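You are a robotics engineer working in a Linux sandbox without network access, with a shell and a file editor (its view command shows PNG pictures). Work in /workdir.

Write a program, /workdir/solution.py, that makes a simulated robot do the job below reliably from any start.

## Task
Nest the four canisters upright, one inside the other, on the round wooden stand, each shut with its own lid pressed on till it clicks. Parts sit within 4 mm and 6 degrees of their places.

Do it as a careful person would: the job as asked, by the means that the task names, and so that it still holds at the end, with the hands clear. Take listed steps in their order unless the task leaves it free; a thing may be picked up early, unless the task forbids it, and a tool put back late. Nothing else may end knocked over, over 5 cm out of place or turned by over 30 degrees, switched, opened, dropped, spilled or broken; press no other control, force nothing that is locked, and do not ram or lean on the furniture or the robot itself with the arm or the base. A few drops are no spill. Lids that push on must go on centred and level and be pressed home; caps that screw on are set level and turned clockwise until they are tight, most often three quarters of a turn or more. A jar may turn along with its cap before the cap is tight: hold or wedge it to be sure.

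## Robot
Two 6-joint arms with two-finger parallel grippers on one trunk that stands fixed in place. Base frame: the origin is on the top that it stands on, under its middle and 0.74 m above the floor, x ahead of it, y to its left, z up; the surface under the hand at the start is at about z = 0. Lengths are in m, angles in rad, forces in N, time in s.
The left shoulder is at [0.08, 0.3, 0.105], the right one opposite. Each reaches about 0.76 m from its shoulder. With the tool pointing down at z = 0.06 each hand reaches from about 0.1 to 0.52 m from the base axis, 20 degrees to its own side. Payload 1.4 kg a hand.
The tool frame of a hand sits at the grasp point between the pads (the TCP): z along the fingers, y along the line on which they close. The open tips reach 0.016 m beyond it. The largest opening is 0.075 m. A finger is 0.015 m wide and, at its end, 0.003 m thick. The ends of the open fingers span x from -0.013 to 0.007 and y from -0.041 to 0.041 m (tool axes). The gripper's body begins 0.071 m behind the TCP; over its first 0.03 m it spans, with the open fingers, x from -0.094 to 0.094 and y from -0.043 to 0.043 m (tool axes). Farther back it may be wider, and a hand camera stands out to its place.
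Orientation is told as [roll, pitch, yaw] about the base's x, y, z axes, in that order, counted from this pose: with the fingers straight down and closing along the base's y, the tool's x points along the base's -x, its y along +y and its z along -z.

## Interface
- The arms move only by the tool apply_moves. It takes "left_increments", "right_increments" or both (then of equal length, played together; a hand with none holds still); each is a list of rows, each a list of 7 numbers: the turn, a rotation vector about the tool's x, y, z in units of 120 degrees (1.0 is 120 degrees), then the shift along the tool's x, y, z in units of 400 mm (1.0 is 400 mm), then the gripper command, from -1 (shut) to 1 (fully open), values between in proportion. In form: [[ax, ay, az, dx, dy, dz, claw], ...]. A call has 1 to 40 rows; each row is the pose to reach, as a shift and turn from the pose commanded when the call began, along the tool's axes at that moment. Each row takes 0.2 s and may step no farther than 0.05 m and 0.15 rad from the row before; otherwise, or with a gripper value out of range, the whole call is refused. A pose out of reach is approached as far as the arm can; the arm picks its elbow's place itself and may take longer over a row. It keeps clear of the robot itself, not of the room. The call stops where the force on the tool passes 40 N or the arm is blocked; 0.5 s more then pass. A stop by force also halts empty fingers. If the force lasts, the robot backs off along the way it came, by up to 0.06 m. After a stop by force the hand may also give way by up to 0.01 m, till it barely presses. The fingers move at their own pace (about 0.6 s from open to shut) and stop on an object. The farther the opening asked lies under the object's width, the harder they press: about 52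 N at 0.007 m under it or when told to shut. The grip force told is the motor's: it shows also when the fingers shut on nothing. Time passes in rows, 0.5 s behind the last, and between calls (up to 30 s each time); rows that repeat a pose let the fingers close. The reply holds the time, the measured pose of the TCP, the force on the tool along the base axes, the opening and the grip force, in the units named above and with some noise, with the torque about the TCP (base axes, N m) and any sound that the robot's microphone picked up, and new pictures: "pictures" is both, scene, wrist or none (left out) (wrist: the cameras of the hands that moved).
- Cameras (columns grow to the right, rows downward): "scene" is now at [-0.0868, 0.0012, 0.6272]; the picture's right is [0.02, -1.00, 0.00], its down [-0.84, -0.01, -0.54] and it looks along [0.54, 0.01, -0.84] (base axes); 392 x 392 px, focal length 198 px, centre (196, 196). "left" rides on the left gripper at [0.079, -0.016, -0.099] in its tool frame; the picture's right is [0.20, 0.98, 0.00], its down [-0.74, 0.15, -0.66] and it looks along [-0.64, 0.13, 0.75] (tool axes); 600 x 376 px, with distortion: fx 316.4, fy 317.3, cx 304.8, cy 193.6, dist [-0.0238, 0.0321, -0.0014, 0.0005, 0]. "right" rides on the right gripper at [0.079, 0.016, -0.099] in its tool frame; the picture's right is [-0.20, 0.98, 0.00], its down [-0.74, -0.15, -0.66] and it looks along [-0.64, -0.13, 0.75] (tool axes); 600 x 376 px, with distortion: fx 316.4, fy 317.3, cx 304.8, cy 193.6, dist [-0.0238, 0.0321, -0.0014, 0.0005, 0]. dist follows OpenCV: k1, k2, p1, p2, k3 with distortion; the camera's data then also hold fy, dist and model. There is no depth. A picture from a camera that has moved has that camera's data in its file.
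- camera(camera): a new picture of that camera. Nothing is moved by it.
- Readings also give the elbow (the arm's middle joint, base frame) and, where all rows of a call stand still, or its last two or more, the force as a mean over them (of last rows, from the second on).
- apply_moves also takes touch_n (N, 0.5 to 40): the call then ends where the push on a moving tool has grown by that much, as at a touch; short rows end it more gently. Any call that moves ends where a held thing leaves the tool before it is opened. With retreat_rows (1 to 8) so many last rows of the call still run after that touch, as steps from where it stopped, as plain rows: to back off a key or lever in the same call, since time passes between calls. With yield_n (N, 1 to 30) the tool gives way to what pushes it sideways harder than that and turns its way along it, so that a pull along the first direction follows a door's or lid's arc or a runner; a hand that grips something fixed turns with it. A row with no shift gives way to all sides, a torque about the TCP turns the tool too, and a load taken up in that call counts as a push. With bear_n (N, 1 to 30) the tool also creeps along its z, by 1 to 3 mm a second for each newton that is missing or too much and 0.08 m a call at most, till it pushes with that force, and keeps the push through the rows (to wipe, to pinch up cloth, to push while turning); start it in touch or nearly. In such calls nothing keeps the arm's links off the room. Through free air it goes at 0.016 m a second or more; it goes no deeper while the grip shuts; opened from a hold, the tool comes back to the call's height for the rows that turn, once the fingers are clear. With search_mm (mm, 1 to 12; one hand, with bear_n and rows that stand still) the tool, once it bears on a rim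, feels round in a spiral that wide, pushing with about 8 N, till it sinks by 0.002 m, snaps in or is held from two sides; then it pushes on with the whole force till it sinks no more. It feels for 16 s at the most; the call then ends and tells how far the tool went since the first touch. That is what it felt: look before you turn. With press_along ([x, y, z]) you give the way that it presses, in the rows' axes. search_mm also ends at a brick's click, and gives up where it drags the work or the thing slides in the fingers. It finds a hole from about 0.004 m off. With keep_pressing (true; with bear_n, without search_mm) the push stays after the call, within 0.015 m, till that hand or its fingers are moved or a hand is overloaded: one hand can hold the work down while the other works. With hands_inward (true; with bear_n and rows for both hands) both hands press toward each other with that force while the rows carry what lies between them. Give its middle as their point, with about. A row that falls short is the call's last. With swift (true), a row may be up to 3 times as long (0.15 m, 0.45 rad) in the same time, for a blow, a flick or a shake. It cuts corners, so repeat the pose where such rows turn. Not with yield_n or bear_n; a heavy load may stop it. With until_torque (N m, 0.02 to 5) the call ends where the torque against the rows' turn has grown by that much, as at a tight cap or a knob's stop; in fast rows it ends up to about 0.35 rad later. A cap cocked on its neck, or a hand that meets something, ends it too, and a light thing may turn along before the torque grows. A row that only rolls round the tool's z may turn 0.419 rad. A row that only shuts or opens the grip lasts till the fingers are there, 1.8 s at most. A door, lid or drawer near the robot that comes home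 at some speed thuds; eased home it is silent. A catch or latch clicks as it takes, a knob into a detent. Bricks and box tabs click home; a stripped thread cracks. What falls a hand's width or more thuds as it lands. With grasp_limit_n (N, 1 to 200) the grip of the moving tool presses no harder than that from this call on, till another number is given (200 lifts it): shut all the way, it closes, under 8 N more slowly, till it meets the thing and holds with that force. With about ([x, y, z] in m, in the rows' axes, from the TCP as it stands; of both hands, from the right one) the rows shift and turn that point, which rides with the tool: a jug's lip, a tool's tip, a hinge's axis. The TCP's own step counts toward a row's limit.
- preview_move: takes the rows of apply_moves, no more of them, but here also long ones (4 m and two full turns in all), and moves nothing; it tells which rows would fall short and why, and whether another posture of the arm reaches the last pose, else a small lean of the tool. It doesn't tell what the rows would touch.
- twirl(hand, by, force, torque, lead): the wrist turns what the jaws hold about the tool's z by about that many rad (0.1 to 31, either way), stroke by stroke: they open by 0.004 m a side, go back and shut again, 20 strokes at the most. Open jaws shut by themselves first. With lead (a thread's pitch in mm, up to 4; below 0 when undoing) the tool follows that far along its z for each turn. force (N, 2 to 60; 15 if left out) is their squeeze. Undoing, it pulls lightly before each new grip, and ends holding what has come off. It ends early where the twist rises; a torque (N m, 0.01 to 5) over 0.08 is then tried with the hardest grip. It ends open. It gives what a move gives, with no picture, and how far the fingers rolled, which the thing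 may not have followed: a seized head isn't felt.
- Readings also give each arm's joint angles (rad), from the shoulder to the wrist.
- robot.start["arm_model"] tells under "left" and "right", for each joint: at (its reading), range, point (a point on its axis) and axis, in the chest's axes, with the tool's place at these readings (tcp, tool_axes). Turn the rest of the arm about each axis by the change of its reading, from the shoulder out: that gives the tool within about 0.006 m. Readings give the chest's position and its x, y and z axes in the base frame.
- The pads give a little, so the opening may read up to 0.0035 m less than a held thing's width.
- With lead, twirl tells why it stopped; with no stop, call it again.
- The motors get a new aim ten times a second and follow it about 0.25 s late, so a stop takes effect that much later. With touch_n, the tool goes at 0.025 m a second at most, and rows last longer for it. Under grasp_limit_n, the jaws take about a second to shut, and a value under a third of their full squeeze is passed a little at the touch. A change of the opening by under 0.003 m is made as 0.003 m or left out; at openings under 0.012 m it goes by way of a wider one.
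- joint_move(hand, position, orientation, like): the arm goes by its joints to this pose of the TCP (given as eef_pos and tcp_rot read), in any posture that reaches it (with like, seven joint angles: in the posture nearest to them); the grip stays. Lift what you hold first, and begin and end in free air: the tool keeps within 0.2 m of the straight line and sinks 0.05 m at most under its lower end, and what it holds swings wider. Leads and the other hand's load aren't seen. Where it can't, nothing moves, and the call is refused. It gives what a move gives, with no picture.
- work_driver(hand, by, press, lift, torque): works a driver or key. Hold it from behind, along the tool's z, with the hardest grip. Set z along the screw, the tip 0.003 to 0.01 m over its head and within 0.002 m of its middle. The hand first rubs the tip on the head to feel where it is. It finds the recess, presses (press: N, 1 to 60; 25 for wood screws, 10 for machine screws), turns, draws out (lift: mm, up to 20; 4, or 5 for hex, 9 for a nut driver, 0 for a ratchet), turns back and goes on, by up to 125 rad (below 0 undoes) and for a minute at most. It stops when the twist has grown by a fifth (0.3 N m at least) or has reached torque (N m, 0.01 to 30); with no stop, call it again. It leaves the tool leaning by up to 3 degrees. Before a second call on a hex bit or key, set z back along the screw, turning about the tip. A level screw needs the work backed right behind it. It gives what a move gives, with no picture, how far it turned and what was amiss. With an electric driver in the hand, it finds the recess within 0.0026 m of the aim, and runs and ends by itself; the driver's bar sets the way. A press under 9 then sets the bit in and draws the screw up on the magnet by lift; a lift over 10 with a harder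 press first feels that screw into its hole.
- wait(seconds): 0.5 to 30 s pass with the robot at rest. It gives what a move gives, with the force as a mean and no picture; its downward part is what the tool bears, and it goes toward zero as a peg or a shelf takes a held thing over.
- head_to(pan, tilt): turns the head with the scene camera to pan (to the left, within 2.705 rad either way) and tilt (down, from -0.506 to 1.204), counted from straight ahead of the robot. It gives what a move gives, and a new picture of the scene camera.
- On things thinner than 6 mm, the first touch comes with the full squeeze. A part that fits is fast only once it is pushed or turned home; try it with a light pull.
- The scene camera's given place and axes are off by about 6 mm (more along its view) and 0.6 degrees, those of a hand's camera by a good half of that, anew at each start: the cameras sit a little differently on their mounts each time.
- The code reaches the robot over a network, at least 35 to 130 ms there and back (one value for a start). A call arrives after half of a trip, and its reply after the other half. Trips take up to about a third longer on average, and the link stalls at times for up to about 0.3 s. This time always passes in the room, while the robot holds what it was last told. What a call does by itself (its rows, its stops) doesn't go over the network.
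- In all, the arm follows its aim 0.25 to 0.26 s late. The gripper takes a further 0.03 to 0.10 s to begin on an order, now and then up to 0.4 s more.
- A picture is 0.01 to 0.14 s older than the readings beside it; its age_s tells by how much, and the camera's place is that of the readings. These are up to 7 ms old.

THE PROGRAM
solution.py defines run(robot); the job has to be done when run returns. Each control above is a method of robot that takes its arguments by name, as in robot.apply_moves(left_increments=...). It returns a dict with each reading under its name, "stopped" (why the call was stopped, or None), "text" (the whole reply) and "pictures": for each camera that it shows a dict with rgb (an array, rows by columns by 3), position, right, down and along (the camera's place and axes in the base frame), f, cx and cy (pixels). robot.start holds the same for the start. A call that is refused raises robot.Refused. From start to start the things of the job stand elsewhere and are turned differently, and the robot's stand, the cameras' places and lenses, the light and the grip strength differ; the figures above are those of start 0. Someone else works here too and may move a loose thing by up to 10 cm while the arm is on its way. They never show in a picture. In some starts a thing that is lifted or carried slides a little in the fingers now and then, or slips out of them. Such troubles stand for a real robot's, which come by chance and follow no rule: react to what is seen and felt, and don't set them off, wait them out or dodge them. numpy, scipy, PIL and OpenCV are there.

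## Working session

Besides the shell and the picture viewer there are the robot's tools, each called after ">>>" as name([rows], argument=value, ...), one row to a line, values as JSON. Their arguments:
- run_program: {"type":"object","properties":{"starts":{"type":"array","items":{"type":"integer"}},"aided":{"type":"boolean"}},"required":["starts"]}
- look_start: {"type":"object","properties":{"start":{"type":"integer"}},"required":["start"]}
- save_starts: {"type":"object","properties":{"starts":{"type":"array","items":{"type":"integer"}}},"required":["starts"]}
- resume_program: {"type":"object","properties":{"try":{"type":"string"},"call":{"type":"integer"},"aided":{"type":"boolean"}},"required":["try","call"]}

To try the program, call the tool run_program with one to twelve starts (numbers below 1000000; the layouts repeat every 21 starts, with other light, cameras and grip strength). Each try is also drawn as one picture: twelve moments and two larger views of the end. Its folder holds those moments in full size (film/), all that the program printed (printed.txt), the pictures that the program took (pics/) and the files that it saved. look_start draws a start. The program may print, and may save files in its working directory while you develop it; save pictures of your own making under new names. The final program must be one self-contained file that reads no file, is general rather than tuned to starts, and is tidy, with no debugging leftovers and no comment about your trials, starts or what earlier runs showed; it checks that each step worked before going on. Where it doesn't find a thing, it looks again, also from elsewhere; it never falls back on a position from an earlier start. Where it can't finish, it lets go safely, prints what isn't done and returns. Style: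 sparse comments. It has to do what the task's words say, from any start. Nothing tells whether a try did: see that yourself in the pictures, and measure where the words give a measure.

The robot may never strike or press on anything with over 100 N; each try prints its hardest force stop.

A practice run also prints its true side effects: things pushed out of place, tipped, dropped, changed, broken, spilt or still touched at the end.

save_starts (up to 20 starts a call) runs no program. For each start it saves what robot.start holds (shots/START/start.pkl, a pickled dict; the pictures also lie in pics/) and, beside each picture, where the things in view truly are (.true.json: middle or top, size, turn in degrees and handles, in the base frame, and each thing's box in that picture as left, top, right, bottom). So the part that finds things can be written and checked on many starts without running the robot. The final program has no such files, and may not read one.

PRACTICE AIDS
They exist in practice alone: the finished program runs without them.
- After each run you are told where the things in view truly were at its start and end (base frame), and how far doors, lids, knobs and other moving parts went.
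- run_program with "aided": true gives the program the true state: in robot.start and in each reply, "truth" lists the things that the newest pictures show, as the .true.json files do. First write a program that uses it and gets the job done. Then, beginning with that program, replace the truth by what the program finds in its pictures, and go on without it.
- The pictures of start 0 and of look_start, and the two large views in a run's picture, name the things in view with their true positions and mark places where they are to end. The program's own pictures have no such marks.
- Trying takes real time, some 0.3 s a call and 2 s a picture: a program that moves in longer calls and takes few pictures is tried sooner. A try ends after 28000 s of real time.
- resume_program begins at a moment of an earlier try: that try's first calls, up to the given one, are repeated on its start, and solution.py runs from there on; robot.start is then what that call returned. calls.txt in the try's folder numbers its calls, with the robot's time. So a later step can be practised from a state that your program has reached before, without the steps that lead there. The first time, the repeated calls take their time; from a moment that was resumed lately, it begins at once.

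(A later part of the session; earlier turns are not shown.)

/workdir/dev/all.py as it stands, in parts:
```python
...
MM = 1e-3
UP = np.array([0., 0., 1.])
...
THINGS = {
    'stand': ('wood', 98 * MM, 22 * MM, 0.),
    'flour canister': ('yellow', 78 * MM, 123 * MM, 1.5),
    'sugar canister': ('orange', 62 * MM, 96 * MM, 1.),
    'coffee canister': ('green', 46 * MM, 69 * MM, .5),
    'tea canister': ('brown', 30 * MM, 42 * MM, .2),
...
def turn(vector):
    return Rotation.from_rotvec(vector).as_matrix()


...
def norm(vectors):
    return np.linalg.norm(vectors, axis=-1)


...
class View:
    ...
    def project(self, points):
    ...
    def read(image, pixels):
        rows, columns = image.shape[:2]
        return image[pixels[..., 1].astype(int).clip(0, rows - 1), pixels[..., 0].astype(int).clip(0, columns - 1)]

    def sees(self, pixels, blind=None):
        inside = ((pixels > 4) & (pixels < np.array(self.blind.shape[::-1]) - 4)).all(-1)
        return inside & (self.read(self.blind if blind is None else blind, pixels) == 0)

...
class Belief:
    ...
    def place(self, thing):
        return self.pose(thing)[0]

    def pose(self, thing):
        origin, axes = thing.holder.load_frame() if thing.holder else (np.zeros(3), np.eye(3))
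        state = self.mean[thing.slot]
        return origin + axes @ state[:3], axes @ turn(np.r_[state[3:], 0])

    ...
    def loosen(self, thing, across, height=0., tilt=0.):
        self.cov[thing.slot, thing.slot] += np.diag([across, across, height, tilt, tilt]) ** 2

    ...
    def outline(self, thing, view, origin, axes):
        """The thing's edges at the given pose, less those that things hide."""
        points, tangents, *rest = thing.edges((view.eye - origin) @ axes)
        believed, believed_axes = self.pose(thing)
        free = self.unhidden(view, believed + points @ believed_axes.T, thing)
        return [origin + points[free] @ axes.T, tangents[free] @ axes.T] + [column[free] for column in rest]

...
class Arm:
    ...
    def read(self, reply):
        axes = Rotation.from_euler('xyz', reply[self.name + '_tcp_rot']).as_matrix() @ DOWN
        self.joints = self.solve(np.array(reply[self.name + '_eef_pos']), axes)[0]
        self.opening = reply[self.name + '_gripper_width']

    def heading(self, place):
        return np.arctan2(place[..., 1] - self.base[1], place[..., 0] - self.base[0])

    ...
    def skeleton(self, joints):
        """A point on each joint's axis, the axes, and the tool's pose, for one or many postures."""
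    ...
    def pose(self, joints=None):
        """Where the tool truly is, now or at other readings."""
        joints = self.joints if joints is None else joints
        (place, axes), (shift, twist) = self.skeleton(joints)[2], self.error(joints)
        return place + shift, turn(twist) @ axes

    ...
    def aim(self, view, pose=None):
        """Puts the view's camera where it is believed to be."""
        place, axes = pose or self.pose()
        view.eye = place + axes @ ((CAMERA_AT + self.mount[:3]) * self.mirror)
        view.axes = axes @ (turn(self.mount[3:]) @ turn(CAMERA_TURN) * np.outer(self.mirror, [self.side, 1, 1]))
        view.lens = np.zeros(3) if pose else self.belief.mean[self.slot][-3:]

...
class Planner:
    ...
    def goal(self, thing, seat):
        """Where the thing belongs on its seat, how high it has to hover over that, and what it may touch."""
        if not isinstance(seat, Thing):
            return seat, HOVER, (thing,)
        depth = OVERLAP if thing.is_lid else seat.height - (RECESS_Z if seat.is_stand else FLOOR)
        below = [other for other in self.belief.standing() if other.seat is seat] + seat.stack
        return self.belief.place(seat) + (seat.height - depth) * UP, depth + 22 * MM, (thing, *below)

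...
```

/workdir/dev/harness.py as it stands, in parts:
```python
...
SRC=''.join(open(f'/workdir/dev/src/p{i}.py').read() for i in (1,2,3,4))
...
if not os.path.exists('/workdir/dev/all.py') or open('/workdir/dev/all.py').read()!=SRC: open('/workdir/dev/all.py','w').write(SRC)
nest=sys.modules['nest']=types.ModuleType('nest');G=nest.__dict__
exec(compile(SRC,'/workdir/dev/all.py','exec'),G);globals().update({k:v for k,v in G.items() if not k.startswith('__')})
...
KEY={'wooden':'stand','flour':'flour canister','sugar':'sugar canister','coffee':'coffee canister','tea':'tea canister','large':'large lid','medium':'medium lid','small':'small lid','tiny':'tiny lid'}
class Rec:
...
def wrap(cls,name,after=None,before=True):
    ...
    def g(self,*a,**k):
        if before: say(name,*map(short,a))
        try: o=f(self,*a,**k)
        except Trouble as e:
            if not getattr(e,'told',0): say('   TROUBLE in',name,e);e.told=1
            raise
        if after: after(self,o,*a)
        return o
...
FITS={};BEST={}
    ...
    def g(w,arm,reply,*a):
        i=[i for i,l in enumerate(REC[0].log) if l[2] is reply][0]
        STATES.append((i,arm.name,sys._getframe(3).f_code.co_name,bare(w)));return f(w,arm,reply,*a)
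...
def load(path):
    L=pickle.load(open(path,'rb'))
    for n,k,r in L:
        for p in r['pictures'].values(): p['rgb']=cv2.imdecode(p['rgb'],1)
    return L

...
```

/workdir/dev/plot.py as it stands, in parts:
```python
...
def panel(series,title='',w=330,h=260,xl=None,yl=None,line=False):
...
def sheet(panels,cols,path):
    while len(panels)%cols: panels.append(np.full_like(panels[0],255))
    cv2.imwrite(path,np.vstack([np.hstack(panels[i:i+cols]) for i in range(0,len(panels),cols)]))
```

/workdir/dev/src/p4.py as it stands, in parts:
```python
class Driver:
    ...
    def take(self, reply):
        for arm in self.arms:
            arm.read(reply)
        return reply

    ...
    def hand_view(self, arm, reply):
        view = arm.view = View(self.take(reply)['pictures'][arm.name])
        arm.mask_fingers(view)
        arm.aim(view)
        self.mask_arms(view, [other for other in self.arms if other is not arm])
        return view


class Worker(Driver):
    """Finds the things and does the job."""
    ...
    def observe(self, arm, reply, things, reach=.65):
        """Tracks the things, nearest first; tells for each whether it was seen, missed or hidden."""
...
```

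View /workdir/dev/m0.png

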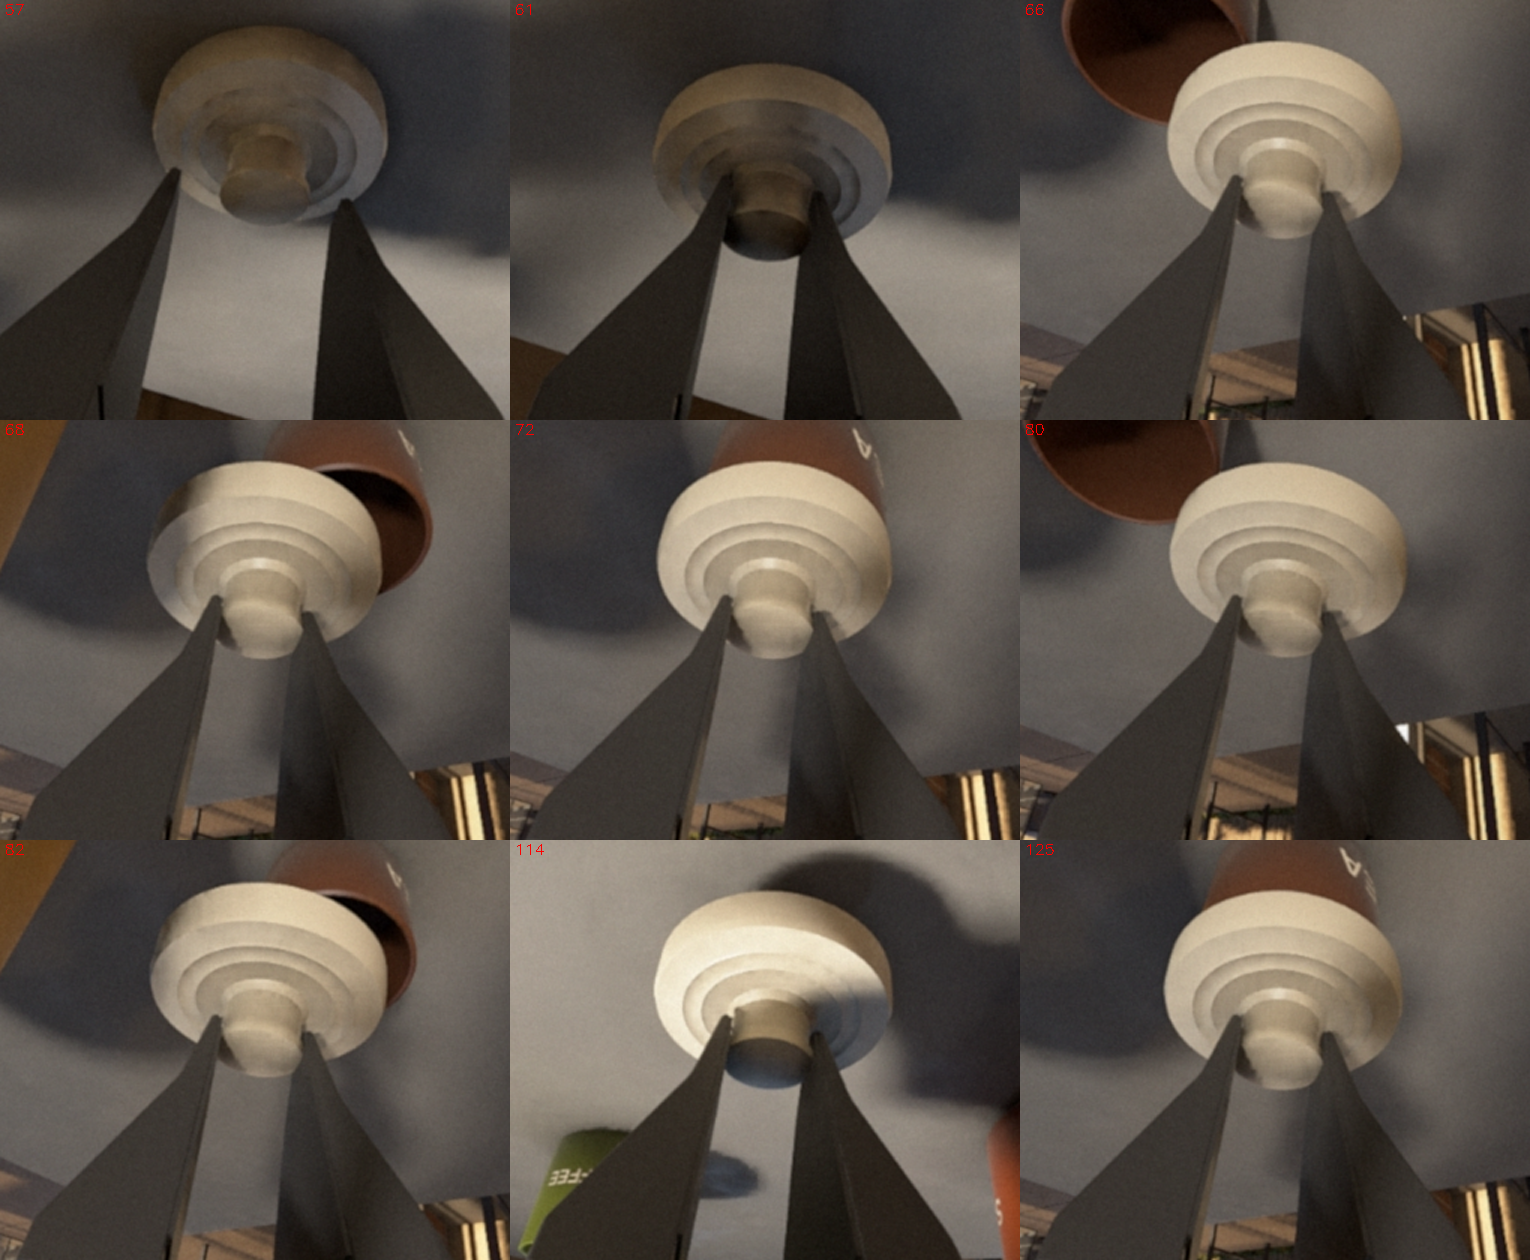

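```bash
cd /workdir/dev; cat > held.py <<'E'
"""held.py RUN... : replays the looks at held things, chained from each pick on"""
from harness import *
import harness
wrap(Belief,'fit',after_fit,False)
def revive(d):
    w=Worker.__new__(Worker);st,T=pickle.loads(d);w.__dict__.update(st);return w,T
for run in sys.argv[1:]:
    L=load(f'/workdir/runs/{run}/log.pkl');S=pickle.load(open(f'/workdir/runs/{run}/states.pkl','rb'))
    chain=None;lines=[];last=None
    def flush():
        if lines and (os.environ.get('ALL') or any(l[0] for l in lines)): print(run,lines[0][2],' | '.join(l[1] for l in lines))
        lines.clear()
    for i,name,caller,d in S:
        w,T=revive(d);arm=[a for a in w.arms if a.name==name][0]
        if not arm.load: flush();chain=None;continue
        if chain is None or caller in('pick','fetch'): flush();chain=w
        else: chain.belief.loosen(chain.things[arm.load.name],.15*MM,.15*MM,.0015)
        a=[x for x in chain.arms if x.name==name][0];t=a.load;before=chain.belief.mean[t.slot].copy()
        FITS.clear();BEST.clear();o=chain.observe(a,L[i][2],[t]);dd=(chain.belief.mean[t.slot]-before)*1e3
        lines.append((o[t] is not True or norm(dd[:3])>3 or norm(dd[3:])>25,'%d%s%s %s'%(i,{True:'+',False:'-',None:'?'}[o[t]],FITS.get(t.name,''),' '.join('%.0f'%x for x in dd) if norm(dd[:3])>1 else ''),t.name[:6]))
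    flush()
E
export OMP_NUM_THREADS=1; python -c "import harness"; (python held.py 033_start{1,3,5,6,11,14} 034_start{8,9} > /tmp/h1.txt 2>&1 &  python held.py 034_start{10,12,13,15,16,18,19,20} > /tmp/h2.txt 2>&1; wait); cat /tmp/h1.txt /tmp/h2.txt | cut -c1-260
```

```text
033_start1 coffee 103+42/43/5.5 4 -2 -0 15 18 | 106+40/53/3.8 -3 0 1 22 -5
033_start3 tiny l 85+38/59/3.8 1 -0 -1 18 -36 | 88+35/52/1.6  | 90+32/55/1.1  | 95+40/39/3.4 -2 0 3 -19 39
033_start3 sugar  190+62/80/2.5 -1 1 -0 -2 2 | 194+68/78/8.6 8 0 -1 -11 -8
033_start11 tea ca 100+34/46/5.5 2 2 -1 -97 -5 | 102+28/43/3.1 -1 2 -1 7 6
033_start14 tea ca 62?  | 66? 
033_start14 sugar  154+49/65/6.0 4 -2 -1 -3 4 | 158+50/62/0.9 
033_start14 flour  331+54/49/6.2 3 -1 0 -5 14 | 335+58/76/1.9  | 341+58/80/0.5 
034_start8 tiny l 61?32/42/5.9  | 66-23/47/11.2  | 68+43/38/5.7 -2 -0 -6 -2 25 | 72+42/21/0.3  | 80-26/52/7.3  | 82?30/62/7.3  | 97-24/42/3.2 
034_start9 tiny l 137+47/72/4.0 1 0 -2 8 -34 | 142+42/17/2.4 -1 0 0 -4 13 | 144+44/31/1.6  | 149+38/1/0.6 
034_start9 small  237+44/42/0.2  | 241+48/47/5.8 -0 0 -6 4 -28 | 243+64/73/0.8  | 249+62/56/0.5  | 264+62/52/9.0 1 -0 9 -3 -13 | 267+42/23/0.4  | 272?37/1/1.2  | 277?41/22/0.5  | 282-28/33/3.8  | 287?41/21/0.8  | 292?39/0/0.5  | 297-27/43/2.5  | 302-27/28/2.5 
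034_start10 tea ca 59+57/38/0.9  | 63+43/53/5.1 2 -0 5 -6 3
034_start10 tiny l 87-34/0/3.9  | 91+40/18/3.5 2 0 -1 1 -25 | 93+39/39/1.5  | 97+50/17/3.0 -1 -0 0 1 12
034_start10 small  169+42/39/0.2  | 173+56/75/4.8 0 0 -5 2 -10 | 175+58/79/3.4 -0 0 -3 4 5 | 180+49/65/0.1 
034_start13 flour  310+64/62/3.9 1 -3 -1 -15 8 | 313+64/50/2.3  | 317+66/44/0.8 
034_start16 sugar  222?  | 226? 
034_start19 flour  277+61/73/6.1 2 -5 0 -11 9 | 280+70/73/1.5  | 284+68/73/0.4 
034_start20 tiny l 61+43/-7/4.1 2 0 -2 -4 -21 | 66+39/15/1.0  | 68+42/32/0.9  | 72+49/23/4.0 -3 -0 2 7 22
034_start20 coffee 103+45/52/5.6 4 -1 -1 12 17 | 106+43/54/2.7 -1 -0 0 -5 -7
034_start20 sugar  350+42/61/1.9 1 -1 -0 -9 -25 | 353+40/53/1.2 
```

```bash
cd /workdir/dev; cat plot.py | head -40; cat > ov.py <<'E'
"""ov.py RUN:idx ... : model edges of the held thing before (red) and after (green) the look"""
from harness import *
from plot import sheet
from held_lib import revive
P=[];cache={}
for a in sys.argv[1:]:
    run,i=a.split(':');i=int(i)
    if run not in cache: cache={run:(load(f'/workdir/runs/{run}/log.pkl'),pickle.load(open(f'/workdir/runs/{run}/states.pkl','rb')))}
    L,S=cache[run];_,name,caller,d=[s for s in S if s[0]==i][0];w,T=revive(d);arm=[x for x in w.arms if x.name==name][0];t=arm.load
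    v=w.hand_view(arm,L[i][2]);im=v.picture['rgb'][...,::-1].astype(float);im=(255*(im/255)**.7).astype(np.uint8);s=4
    def pts():
        arm.aim(v);o=w.belief.outline(t,v,*w.belief.pose(t));p=v.project(o[0]);k=v.sees(p)&(o[2]>0);return p[k]
    p0=pts();r=w.observe(arm,L[i][2],[t]);p1=pts()
    c=p0.mean(0).astype(int);h=int(os.environ.get('H',95));x0,y0=max(c[0]-h,0),max(c[1]-int(h*.7),0)
    im=cv2.resize(im[y0:y0+int(1.6*h),x0:x0+2*h],None,fx=s*95/h,fy=s*95/h,interpolation=cv2.INTER_CUBIC)
    for p,col in((p0,(0,0,255)),(p1,(0,200,0))):
        for q in p: cv2.circle(im,((q-[x0,y0])*s*95/h).round().astype(int).tolist(),2,col,-1)
    cv2.putText(im,a+str(r[t]),(4,14),0,.5,(0,0,255));P.append(im)
sheet(P,2,'/workdir/dev/m0.png')
E
cat > held_lib.py <<'E'
from harness import *
def revive(d):
    w=Worker.__new__(Worker);st,T=pickle.loads(d);w.__dict__.update(st);return w,T
E
python ov.py 034_start8:61 034_start8:118 034_start20:61 034_start20:72
```

```text
import numpy as np,cv2
COL=[(200,0,0),(0,0,220),(0,150,0),(0,140,255),(180,0,180),(120,120,0),(0,0,0)]
def panel(series,title='',w=330,h=260,xl=None,yl=None,line=False):
    im=np.full((h,w,3),255,np.uint8)
    X=np.concatenate([np.asarray(s[0],float) for s in series]);Y=np.concatenate([np.asarray(s[1],float) for s in series])
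    xl=xl or (X.min()-1e-9,X.max()+1e-9);yl=yl or (Y.min()-1e-9,Y.max()+1e-9)
    fx=lambda x:int(30+(x-xl[0])/(xl[1]-xl[0])*(w-40));fy=lambda y:int(h-20-(y-yl[0])/(yl[1]-yl[0])*(h-40))
    def ticks(l):
        s=10**np.floor(np.log10((l[1]-l[0])/2.5));s*=(1,2,5)[int(np.searchsorted([8,16],(l[1]-l[0])/s))]
        return np.arange(np.ceil(l[0]/s),l[1]/s+1e-6)*s
    for t in ticks(xl): cv2.line(im,(fx(t),20),(fx(t),h-20),(150,)*3 if t==0 else (230,)*3);cv2.putText(im,'%g'%t,(fx(t)-8,h-6),0,.32,(0,0,0))
    for t in ticks(yl): cv2.line(im,(30,fy(t)),(w-10,fy(t)),(150,)*3 if t==0 else (230,)*3);cv2.putText(im,'%g'%t,(2,fy(t)+3),0,.32,(0,0,0))
    for s,c in zip(series,COL*5):
        P=[(fx(x),fy(y)) for x,y in zip(s[0],s[1])]
        for p in P: cv2.circle(im,p,2,c,-1)
        if line: cv2.polylines(im,[np.array(P,np.int32)],False,c)
    cv2.putText(im,title,(32,13),0,.42,(0,0,0));return im
def sheet(panels,cols,path):
    while len(panels)%cols: panels.append(np.full_like(panels[0],255))
    cv2.imwrite(path,np.vstack([np.hstack(panels[i:i+cols]) for i in range(0,len(panels),cols)]))
```

View /workdir/dev/m0.png

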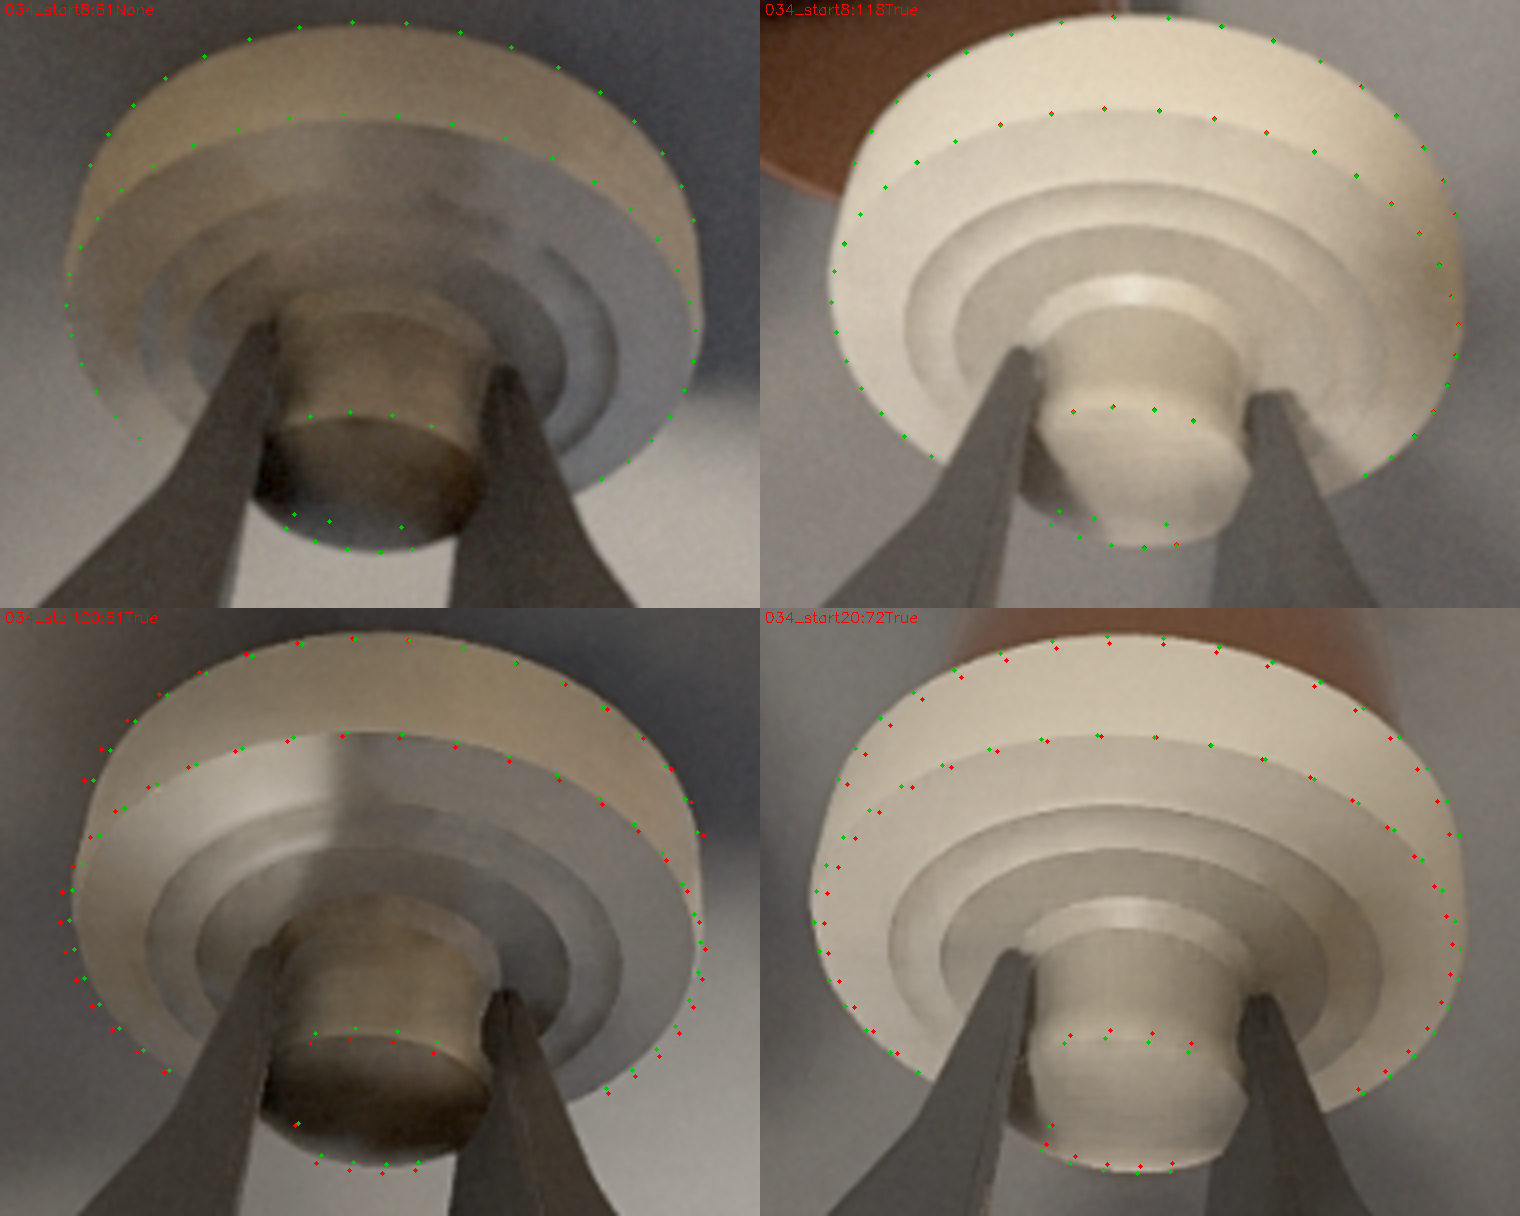

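```bash
cd /workdir/dev; python - <<'E'
s=open('harness.py').read()
s=s.replace("nest=sys.modules['nest']","""if os.environ.get('SUBS'):
    for a,b in eval(open('/workdir/dev/subs.py').read())[os.environ['SUBS']]: assert a in SRC,a;SRC=SRC.replace(a,b)
nest=sys.modules['nest']""")
open('harness.py','w').write(s)
E
cat > prep.py <<'E'
"""prep.py RUN... : cuts the deliveries (pick look .. last look) out of runs into chains/"""
from harness import *
from held_lib import revive
os.makedirs('chains',exist_ok=True)
for run in sys.argv[1:]:
    L=pickle.load(open(f'/workdir/runs/{run}/log.pkl','rb'));S=pickle.load(open(f'/workdir/runs/{run}/states.pkl','rb'));C=[];c=None
    for i,name,caller,d in S:
        w,T=revive(d);arm=[a for a in w.arms if a.name==name][0]
        if not arm.load or not isinstance(arm.errand,Thing): c=None;continue
        if caller=='pick': c=dict(run=run,state=d,arm=name,looks=[])
        if c is None: continue
        c['looks'].append((i,L[i][2]))
        if caller in('press','shut','nest'): c['T']=T;C.append(c);c=None
    pickle.dump(C,open(f'chains/{run}.pkl','wb'));print(run,len(C),end='; ')
E
cat > score.py <<'E'
from harness import *
from held_lib import revive
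import glob
wrap(Belief,'fit',after_fit,False)
R=[]
for f in sorted(glob.glob('chains/*.pkl')):
    for c in pickle.load(open(f,'rb')):
        w,_=revive(c['state']);arm=[a for a in w.arms if a.name==c['arm']][0];t,seat=arm.load,arm.errand;B=w.belief;txt=''
        for k,(i,r) in enumerate(c['looks']):
            for p in r['pictures'].values(): p['rgb']=cv2.imdecode(p['rgb'],1)
            if k==1: B.loosen(t,.3*MM,.3*MM,.003);B.loosen(seat,.5*MM)
            FITS.clear();BEST.clear();o=w.observe(arm,r,[x for x in B.present if x in (t,seat) or x.seat is seat],.45);txt+=' %s%s'%({True:'+',False:'-',None:'?'}[o[t]],FITS.get(t.name,''))
        T={KEY[x['name'].split()[0]]:x for x in r['truth'] if x['name'].split()[0] in KEY};T={**c['T'],**T}
        fresh=any(KEY.get(x['name'].split()[0])==t.name for x in r['truth'])
        if not fresh: continue
        pl,ax=B.pose(t);mid=pl+ax[:,2]*t.height/2
        e=(mid-B.place(seat)-(np.array(T[t.name]['centre'])-[*T[seat.name]['centre'][:2],T[seat.name]['foot_top_z'][0]]))*1e3
        h=arm.heading(pl);e=turn(-h*UP)@e
        R.append((t.name,c['run'],i,e,np.degrees(np.arccos(ax[2,2]))-T[t.name]['tilt'],txt))
tag=os.environ.get('SUBS','base');pickle.dump(R,open(f'/tmp/score_{tag}.pkl','wb'))
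out=[tag]
for n in THINGS:
    E=np.array([np.r_[r[3],r[4]] for r in R if r[0]==n])
    if len(E): out.append('  %-8s n%d mean %s rms %s max %s'%(n[:6],len(E),E.mean(0),np.sqrt((E**2).mean(0)),abs(E).max(0)))
out.append('  all xy rms %.2f z %.2f'%(np.sqrt(np.mean([norm(r[3][:2])**2 for r in R])),np.sqrt(np.mean([r[3][2]**2 for r in R]))))
for r in R:
    if norm(r[3][:2])>2.2 or abs(r[3][2])>2.5 or abs(r[4])>2.5: out.append('    %s %s %d %s %.1f%s'%(r[0][:6],*r[1:]))
print('\n'.join(out))
E
export OMP_NUM_THREADS=1; python prep.py 033_start{1,3,5,6,11,14} 034_start{8,9,10,12,13,15,16,18,19,20}; echo
cat > subs.py <<'E'
{'a':[("np.r_[6 * MM, 6 * MM, 1.5 * MM, .01, .01, np.zeros(5)]","np.r_[(4*MM,4*MM,6*MM,.015,.015) if thing.holder else (6 * MM, 6 * MM, 1.5 * MM, .01, .01), np.zeros(5)]"),
      ("self.loosen(thing, 6 * MM, *((3 * MM, .05) if thing.holder else ()))","self.loosen(thing, *((4*MM, 6 * MM, .015) if thing.holder else (6*MM,)))")],
}
E
time (python score.py > /tmp/s0.txt 2>&1 & SUBS=a python score.py > /tmp/s1.txt 2>&1; wait); cat /tmp/s0.txt /tmp/s1.txt
```

```text
033_start1 8; 033_start3 8; 033_start5 8; 033_start6 8; 033_start11 8; 033_start14 8; 034_start8 9; 034_start9 3; 034_start10 8; 034_start12 9; 034_start13 8; 034_start15 8; 034_start16 8; 034_start18 8; 034_start19 8; 034_start20 8; 
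base
  flour    n15 mean [-0.8  0.1  0.3 -0.3] rms [1.8 1.8 0.7 0.6] max [2.8 5.  1.3 0.9]
  sugar    n14 mean [-0.2  0.2 -0.3  0.1] rms [1.1 0.8 0.5 0.3] max [2.7 1.7 1.  0.7]
  coffee   n14 mean [ 0.3 -0.3 -0.1  0.1] rms [0.7 0.5 0.4 0.4] max [1.8 0.7 0.6 0.6]
  tea ca   n15 mean [ 0.2 -0.1 -0.   0. ] rms [0.5 0.6 0.6 0.4] max [0.9 1.3 1.2 0.9]
  large    n15 mean [ 0.2  0.6 -0.3  0.1] rms [0.6 1.  0.6 0.3] max [1.2 2.4 0.9 0.6]
  medium   n15 mean [ 0.2  0.9 -0.2  0. ] rms [0.6 1.5 0.5 0.4] max [1.3 2.7 1.  0.9]
  small    n17 mean [0.3 1.5 0.1 0. ] rms [0.7 1.8 0.6 0.4] max [1.  3.2 0.9 0.7]
  tiny l   n17 mean [ 0.3  1.5 -0.3  0. ] rms [0.7 1.7 0.7 0.5] max [1.4 2.9 1.4 1.1]
  all xy rms 1.61 z 0.59
    medium 033_start1 292 [ 0.4  2.3 -1. ] 0.2 +50/79/0.4 +48/37/0.2 +56/70/0.1 +50/70/1.2
    flour  033_start1 354 [2.8 1.  0. ] -0.4 +51/59/2.8 +58/76/2.2 +57/84/2.0
    sugar  033_start1 406 [-2.3  0.9  0. ] 0.2 +58/58/0.6 +62/79/0.2 +76/94/0.1
    large  033_start11 373 [ 0.4  2.4 -0.1] 0.0 +58/44/0.4 +62/65/0.1 +57/36/0.1 +58/37/0.1
    small  033_start3 165 [-0.   2.9  0.4] 0.1 +52/57/0.3 +63/76/0.1 +58/61/0.0 +56/56/0.0
    tiny l 034_start10 97 [ 1.2  2.5 -1.1] -1.1 -34/0/3.9 +40/18/3.5 +39/38/1.5 +50/17/3.1
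    small  034_start10 180 [-0.8  2.1  0.9] 0.2 +42/39/0.2 +56/75/4.8 +58/79/3.4 +49/65/0.1
    small  034_start12 161 [ 0.4  3.2 -0.3] 0.2 +45/42/0.7 +61/76/0.1 +60/76/0.0 +60/77/0.1
    medium 034_start12 294 [0.4 2.6 0.2] 0.3 +45/75/1.0 +53/35/1.0 +61/83/0.3 +57/56/0.2
    flour  034_start12 329 [ 2.2 -5.  -0.1] 0.3 +57/79/8.1 +63/81/1.9 +63/82/3.5
    sugar  034_start12 362 [-2.7  1.7  0.4] 0.4 +55/64/0.4 +61/62/0.1 +74/83/0.0
    large  034_start13 380 [ 1.2  2.  -0.6] -0.3 +61/60/0.4 +60/67/0.3 +55/36/0.4 +64/35/0.2
    tiny l 034_start16 96 [ 0.7  2.3 -1.2] -0.8 +40/45/0.7 +35/40/0.2 +35/58/0.1 +38/28/0.2
    small  034_start16 178 [0.5 2.3 0.1] -0.6 +51/52/0.2 +58/69/0.1 +57/50/0.0 +54/46/0.1
    flour  034_start16 316 [-1.5  2.7 -0.1] 0.4 +71/44/1.3 +71/34/2.3 +72/9/1.3
    tiny l 034_start18 70 [ 0.7  2.9 -0.1] 0.4 +46/36/0.2 +50/34/0.2 +53/46/0.2 +52/39/0.0
    flour  034_start18 262 [-2.6  0.8  1. ] -0.9 +52/64/1.1 +55/68/3.8 +57/75/1.1
    medium 034_start19 229 [0.6 2.7 0.4] 0.1 +47/53/0.3 +57/77/0.5 +58/80/0.3 +57/71/0.2
    flour  034_start19 284 [-2.4 -0.2  1.3] -0.9 +61/73/6.1 +70/73/1.5 +68/73/0.3
    flour  034_start20 314 [-2.   1.2 -0.1] -0.3 +56/56/1.5 +55/51/2.4 +69/65/1.5
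    small  034_start8 210 [1.  2.1 0.8] -0.4 +46/53/0.2 +60/81/0.2 +55/62/0.0 +53/60/0.2
    flour  034_start8 328 [-2.4 -2.4  0.5] -0.5 +57/37/2.3 +54/64/3.0 +52/62/1.7
    small  034_start9 249 [0.3 2.2 0.9] 0.4 +44/42/0.2 +64/47/6.5 +64/72/0.1 +62/56/0.2
a
  flour    n15 mean [-1.1  0.1  0.4 -0.2] rms [1.9 2.  0.8 0.6] max [4.4 5.1 1.7 0.9]
  sugar    n14 mean [-0.1  0.2 -0.3  0.1] rms [0.9 0.7 0.5 0.3] max [2.3 1.4 1.  0.7]
  coffee   n14 mean [ 0.3 -0.3 -0.1  0.1] rms [0.5 0.5 0.4 0.4] max [1.1 0.9 0.7 0.6]
  tea ca   n15 mean [ 0.2 -0.1 -0.   0. ] rms [0.5 0.6 0.5 0.4] max [0.9 1.4 1.  0.9]
  large    n15 mean [ 0.1  0.6 -0.3  0.1] rms [0.5 1.  0.6 0.3] max [1.2 2.3 0.9 0.6]
  medium   n15 mean [ 0.2  0.9 -0.2  0. ] rms [0.6 1.5 0.5 0.4] max [1.3 2.7 1.1 0.9]
  small    n17 mean [0.3 1.4 0.  0. ] rms [0.7 1.8 0.7 0.4] max [1.  3.2 1.4 0.7]
  tiny l   n17 mean [-0.2  1.7 -0.8  0.5] rms [1.7 1.8 3.2 1.6] max [ 5.2  2.9 12.7  6.3]
  all xy rms 1.75 z 1.30
    medium 033_start1 292 [ 0.4  2.4 -1.1] 0.3 +50/79/0.4 +48/37/0.3 +56/70/0.1 +49/72/1.2
    sugar  033_start1 406 [-2.3  0.9 -0. ] 0.2 +58/58/0.6 +62/79/0.2 +76/94/0.1
    large  033_start11 373 [ 0.5  2.3 -0.1] 0.1 +58/44/0.4 +62/65/0.1 +57/36/0.1 +58/37/0.2
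    tiny l 033_start3 95 [-5.2  2.9  0.8] 1.5 +39/60/5.0 +35/53/0.3 +34/57/0.4 +36/78/7.3
    small  033_start3 165 [-0.   2.9  0.4] 0.1 +52/57/0.4 +63/76/0.1 +58/61/0.0 +56/56/0.0
    tiny l 034_start10 97 [ 0.9  2.3 -0.9] -0.6 -26/28/8.8 ?39/36/11.6 +39/40/4.3 +50/17/2.9
    small  034_start10 180 [-0.8  2.1  0.9] 0.2 +42/39/0.2 +56/75/5.0 +58/79/3.4 +49/65/0.1
    small  034_start12 161 [ 0.4  3.2 -0.3] 0.2 +45/42/0.7 +61/76/0.1 +60/76/0.0 +60/77/0.1
    medium 034_start12 294 [0.4 2.6 0.3] 0.3 +44/75/1.0 +53/35/1.0 +62/81/0.3 +57/56/0.2
    flour  034_start12 329 [ 2.2 -5.1 -0.1] 0.3 +57/82/6.5 +62/81/1.6 +63/82/3.0
    flour  034_start13 317 [ 0.4 -2.2  0.6] -0.2 +71/62/5.6 +75/46/0.7 +76/44/0.3
    large  034_start13 380 [ 1.2  1.9 -0.4] -0.4 +61/60/0.4 +60/67/0.3 +55/36/0.4 +64/35/0.2
    tiny l 034_start16 96 [ 0.5  2.5 -0.5] -0.6 +40/45/0.8 +35/40/0.3 +34/58/0.1 ?27/66/4.1
    small  034_start16 178 [0.5 2.3 0.1] -0.6 +51/52/0.2 +58/69/0.1 +57/50/0.0 +54/46/0.1
    flour  034_start16 316 [-1.5  2.7 -0.1] 0.4 +71/44/1.3 +72/34/2.6 +72/9/1.4
    tiny l 034_start18 70 [ 0.6  2.9 -0.1] 0.4 +47/34/0.2 +50/34/0.2 +53/46/0.2 +52/39/0.0
    medium 034_start19 229 [0.6 2.7 0.4] 0.1 +46/53/0.3 +57/77/0.6 +58/80/0.3 +57/71/0.3
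    flour  034_start19 284 [-2.4 -0.2  1.3] -0.8 +62/73/6.0 +70/73/1.7 +68/73/0.4
    tiny l 034_start20 72 [  1.4   2.4 -12.7] -1.1 +40/58/12.6 +36/41/0.6 +41/53/0.2 ?35/46/5.8
    flour  034_start20 314 [-2.4  3.2 -0.1] 0.3 +55/78/3.2 +69/64/0.6 +65/74/0.1
    flour  034_start8 328 [-4.4 -1.2  0.4] -0.7 +57/34/2.6 +54/63/1.3 +52/64/3.1
    tiny l 034_start9 149 [-4.1  1.8 -0. ] 6.3 +48/71/5.0 ?36/49/6.4 +38/66/6.6 +37/38/2.2
    small  034_start9 249 [0.3 2.2 0.8] 0.5 +45/42/0.2 +64/48/6.8 +64/72/0.1 +62/56/0.2
real	1m32.639s
user	3m1.247s
sys	0m0.578s
```

```bash
cd /workdir/dev; cat > play.py <<'E'
from harness import *
from held_lib import revive
from plot import panel,sheet
import glob
rows=[]
for f in sorted(glob.glob('chains/*.pkl')):
    C=pickle.load(open(f,'rb'));L=pickle.load(open(f'/workdir/runs/{C[0]["run"]}/log.pkl','rb'))
    for c in C:
        w,_=revive(c['state']);arm=[a for a in w.arms if a.name==c['arm']][0];t=arm.load;B=w.belief
        if not t.is_lid or len(c['looks'])<4: continue
        G_=[];prev=None
        for i in range(c['looks'][1][0]-2,c['looks'][-1][0]+4):
            n,k,r=L[i];w.take(r);J0=arm.joints.copy();dq=J0-prev if prev is not None else 0*J0;prev=J0
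            if i<c['looks'][1][0]-1: continue
            T=[x for x in r['truth'] if KEY.get(x['name'].split()[0])==t.name]
            if not T or T[0]['centre'][2]<w.planner.goal(t,arm.errand)[0][2]+.014+.008: continue
            pl,ax=B.pose(t);mid=pl+ax[:,2]*t.height/2;pts,axes,(p,tool)=arm.skeleton(arm.joints)
            F,M=np.array(r[arm.name+'_contact_force']),np.array(r[arm.name+'_torque'])
            tau=-(np.cross(axes,p-pts)@F+axes@M)
            h=turn(-arm.heading(mid)*UP);Jm=np.cross(axes,mid-pts)@h.T
            G_.append((h@(np.array(T[0]['centre'])-mid),Jm,tau,dq))
        if len(G_)>3: rows.append((c['run'],arm.name,[np.array(x) for x in zip(*G_)]))
pickle.dump(rows,open('/tmp/play.pkl','wb'))
E
export OMP_NUM_THREADS=1; python play.py; cat > play2.py <<'E'
import pickle,numpy as np
from plot import panel,sheet
np.set_printoptions(precision=2,suppress=True,linewidth=170)
rows=pickle.load(open('/tmp/play.pkl','rb'))
def fit(g,rows,label):
    X=[];Y=[]
    for run,a,(e,J,tau,dq) in rows:
        x=J*g(tau)[:,:,None];X.append((x-x.mean(0)).transpose(0,2,1).reshape(-1,6));Y.append((e-e.mean(0)).ravel())
    X=np.vstack(X)[:,:5];Y=np.concatenate(Y);c=np.linalg.lstsq(X,Y,rcond=None)[0];r=(Y-X@c).reshape(-1,3)
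    print(label,c*1e3,'before',Y.reshape(-1,3).std(0)*1e3,'after',r.std(0)*1e3)
fit(lambda t:t,rows,'lin');fit(np.sign,rows,'sign')
for s in (.1,.3,.6,1): fit(lambda t:np.tanh(t/s),rows,'tanh%.1f'%s)
for run in sorted({r[0] for r in rows}): fit(lambda t:np.tanh(t/.3)*[1,0,0,0,0,0],[r for r in rows if r[0]==run],run)
P=[]
for k in range(8):
    S=[(tau[:,0],(e[:,1]-e[:,1].mean())/J[:,0,1]*1e3) for run,a,(e,J,tau,dq) in rows[k*7:k*7+7]]
    P.append(panel(S,'angle err mrad vs tau1',xl=(-3,3),yl=(-8,8),line=False))
sheet(P,4,'m0.png')
E
python play2.py
```

```text
lin [-4.14 -0.15  0.91 -0.63  5.72] before [0.71 1.14 0.44] after [0.71 1.1  0.41]
sign [-0.88  0.23  0.25  0.05  0.54] before [0.71 1.14 0.44] after [0.71 1.11 0.42]
tanh0.1 [-1.13  0.21  0.37 -0.09  0.66] before [0.71 1.14 0.44] after [0.71 1.11 0.42]
tanh0.3 [-1.95  0.26  0.46 -0.18  2.27] before [0.71 1.14 0.44] after [0.71 1.1  0.41]
tanh0.6 [-3.08  0.28  0.66 -0.33  4.39] before [0.71 1.14 0.44] after [0.71 1.1  0.41]
tanh1.0 [-4.58  0.21  0.99 -0.58  6.59] before [0.71 1.14 0.44] after [0.71 1.1  0.41]
033_start1 [-2.31  0.    0.    0.    0.  ] before [0.42 0.83 0.25] after [0.42 0.66 0.25]
033_start11 [-1.99  0.    0.    0.    0.  ] before [0.34 0.74 0.34] after [0.34 0.67 0.34]
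033_start14 [-2.46  0.    0.    0.    0.  ] before [0.73 1.38 0.26] after [0.73 1.34 0.26]
033_start3 [-0.  0.  0.  0.  0.] before [1.39 1.36 0.33] after [1.39 1.36 0.33]
033_start5 [-0.49  0.    0.    0.    0.  ] before [0.8  1.59 0.4 ] after [0.8  1.59 0.4 ]
033_start6 [-1.84  0.    0.    0.    0.  ] before [0.63 1.04 0.42] after [0.63 0.99 0.42]
034_start10 [-0.12  0.    0.    0.    0.  ] before [0.7  0.88 0.9 ] after [0.7  0.88 0.9 ]
034_start12 [-1.71  0.    0.    0.    0.  ] before [0.48 1.35 0.35] after [0.48 1.27 0.35]
034_start13 [-1.02  0.    0.    0.    0.  ] before [0.63 0.74 0.55] after [0.63 0.72 0.55]
034_start15 [-0.79  0.    0.    0.    0.  ] before [0.78 1.01 0.37] after [0.78 1.   0.37]
034_start16 [-0.07  0.    0.    0.    0.  ] before [0.63 0.95 0.29] after [0.63 0.95 0.29]
034_start18 [-0.73  0.    0.    0.    0.  ] before [0.79 1.59 0.32] after [0.79 1.59 0.32]
034_start19 [-2.14  0.    0.    0.    0.  ] before [0.92 1.22 0.48] after [0.92 1.14 0.48]
034_start20 [-1.68  0.    0.    0.    0.  ] before [0.43 0.81 0.31] after [0.43 0.73 0.31]
034_start8 [-2.39  0.    0.    0.    0.  ] before [0.6  1.22 0.53] after [0.6  1.08 0.53]
034_start9 [-2.35  0.    0.    0.    0.  ] before [0.46 1.04 0.51] after [0.46 0.85 0.51]
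```

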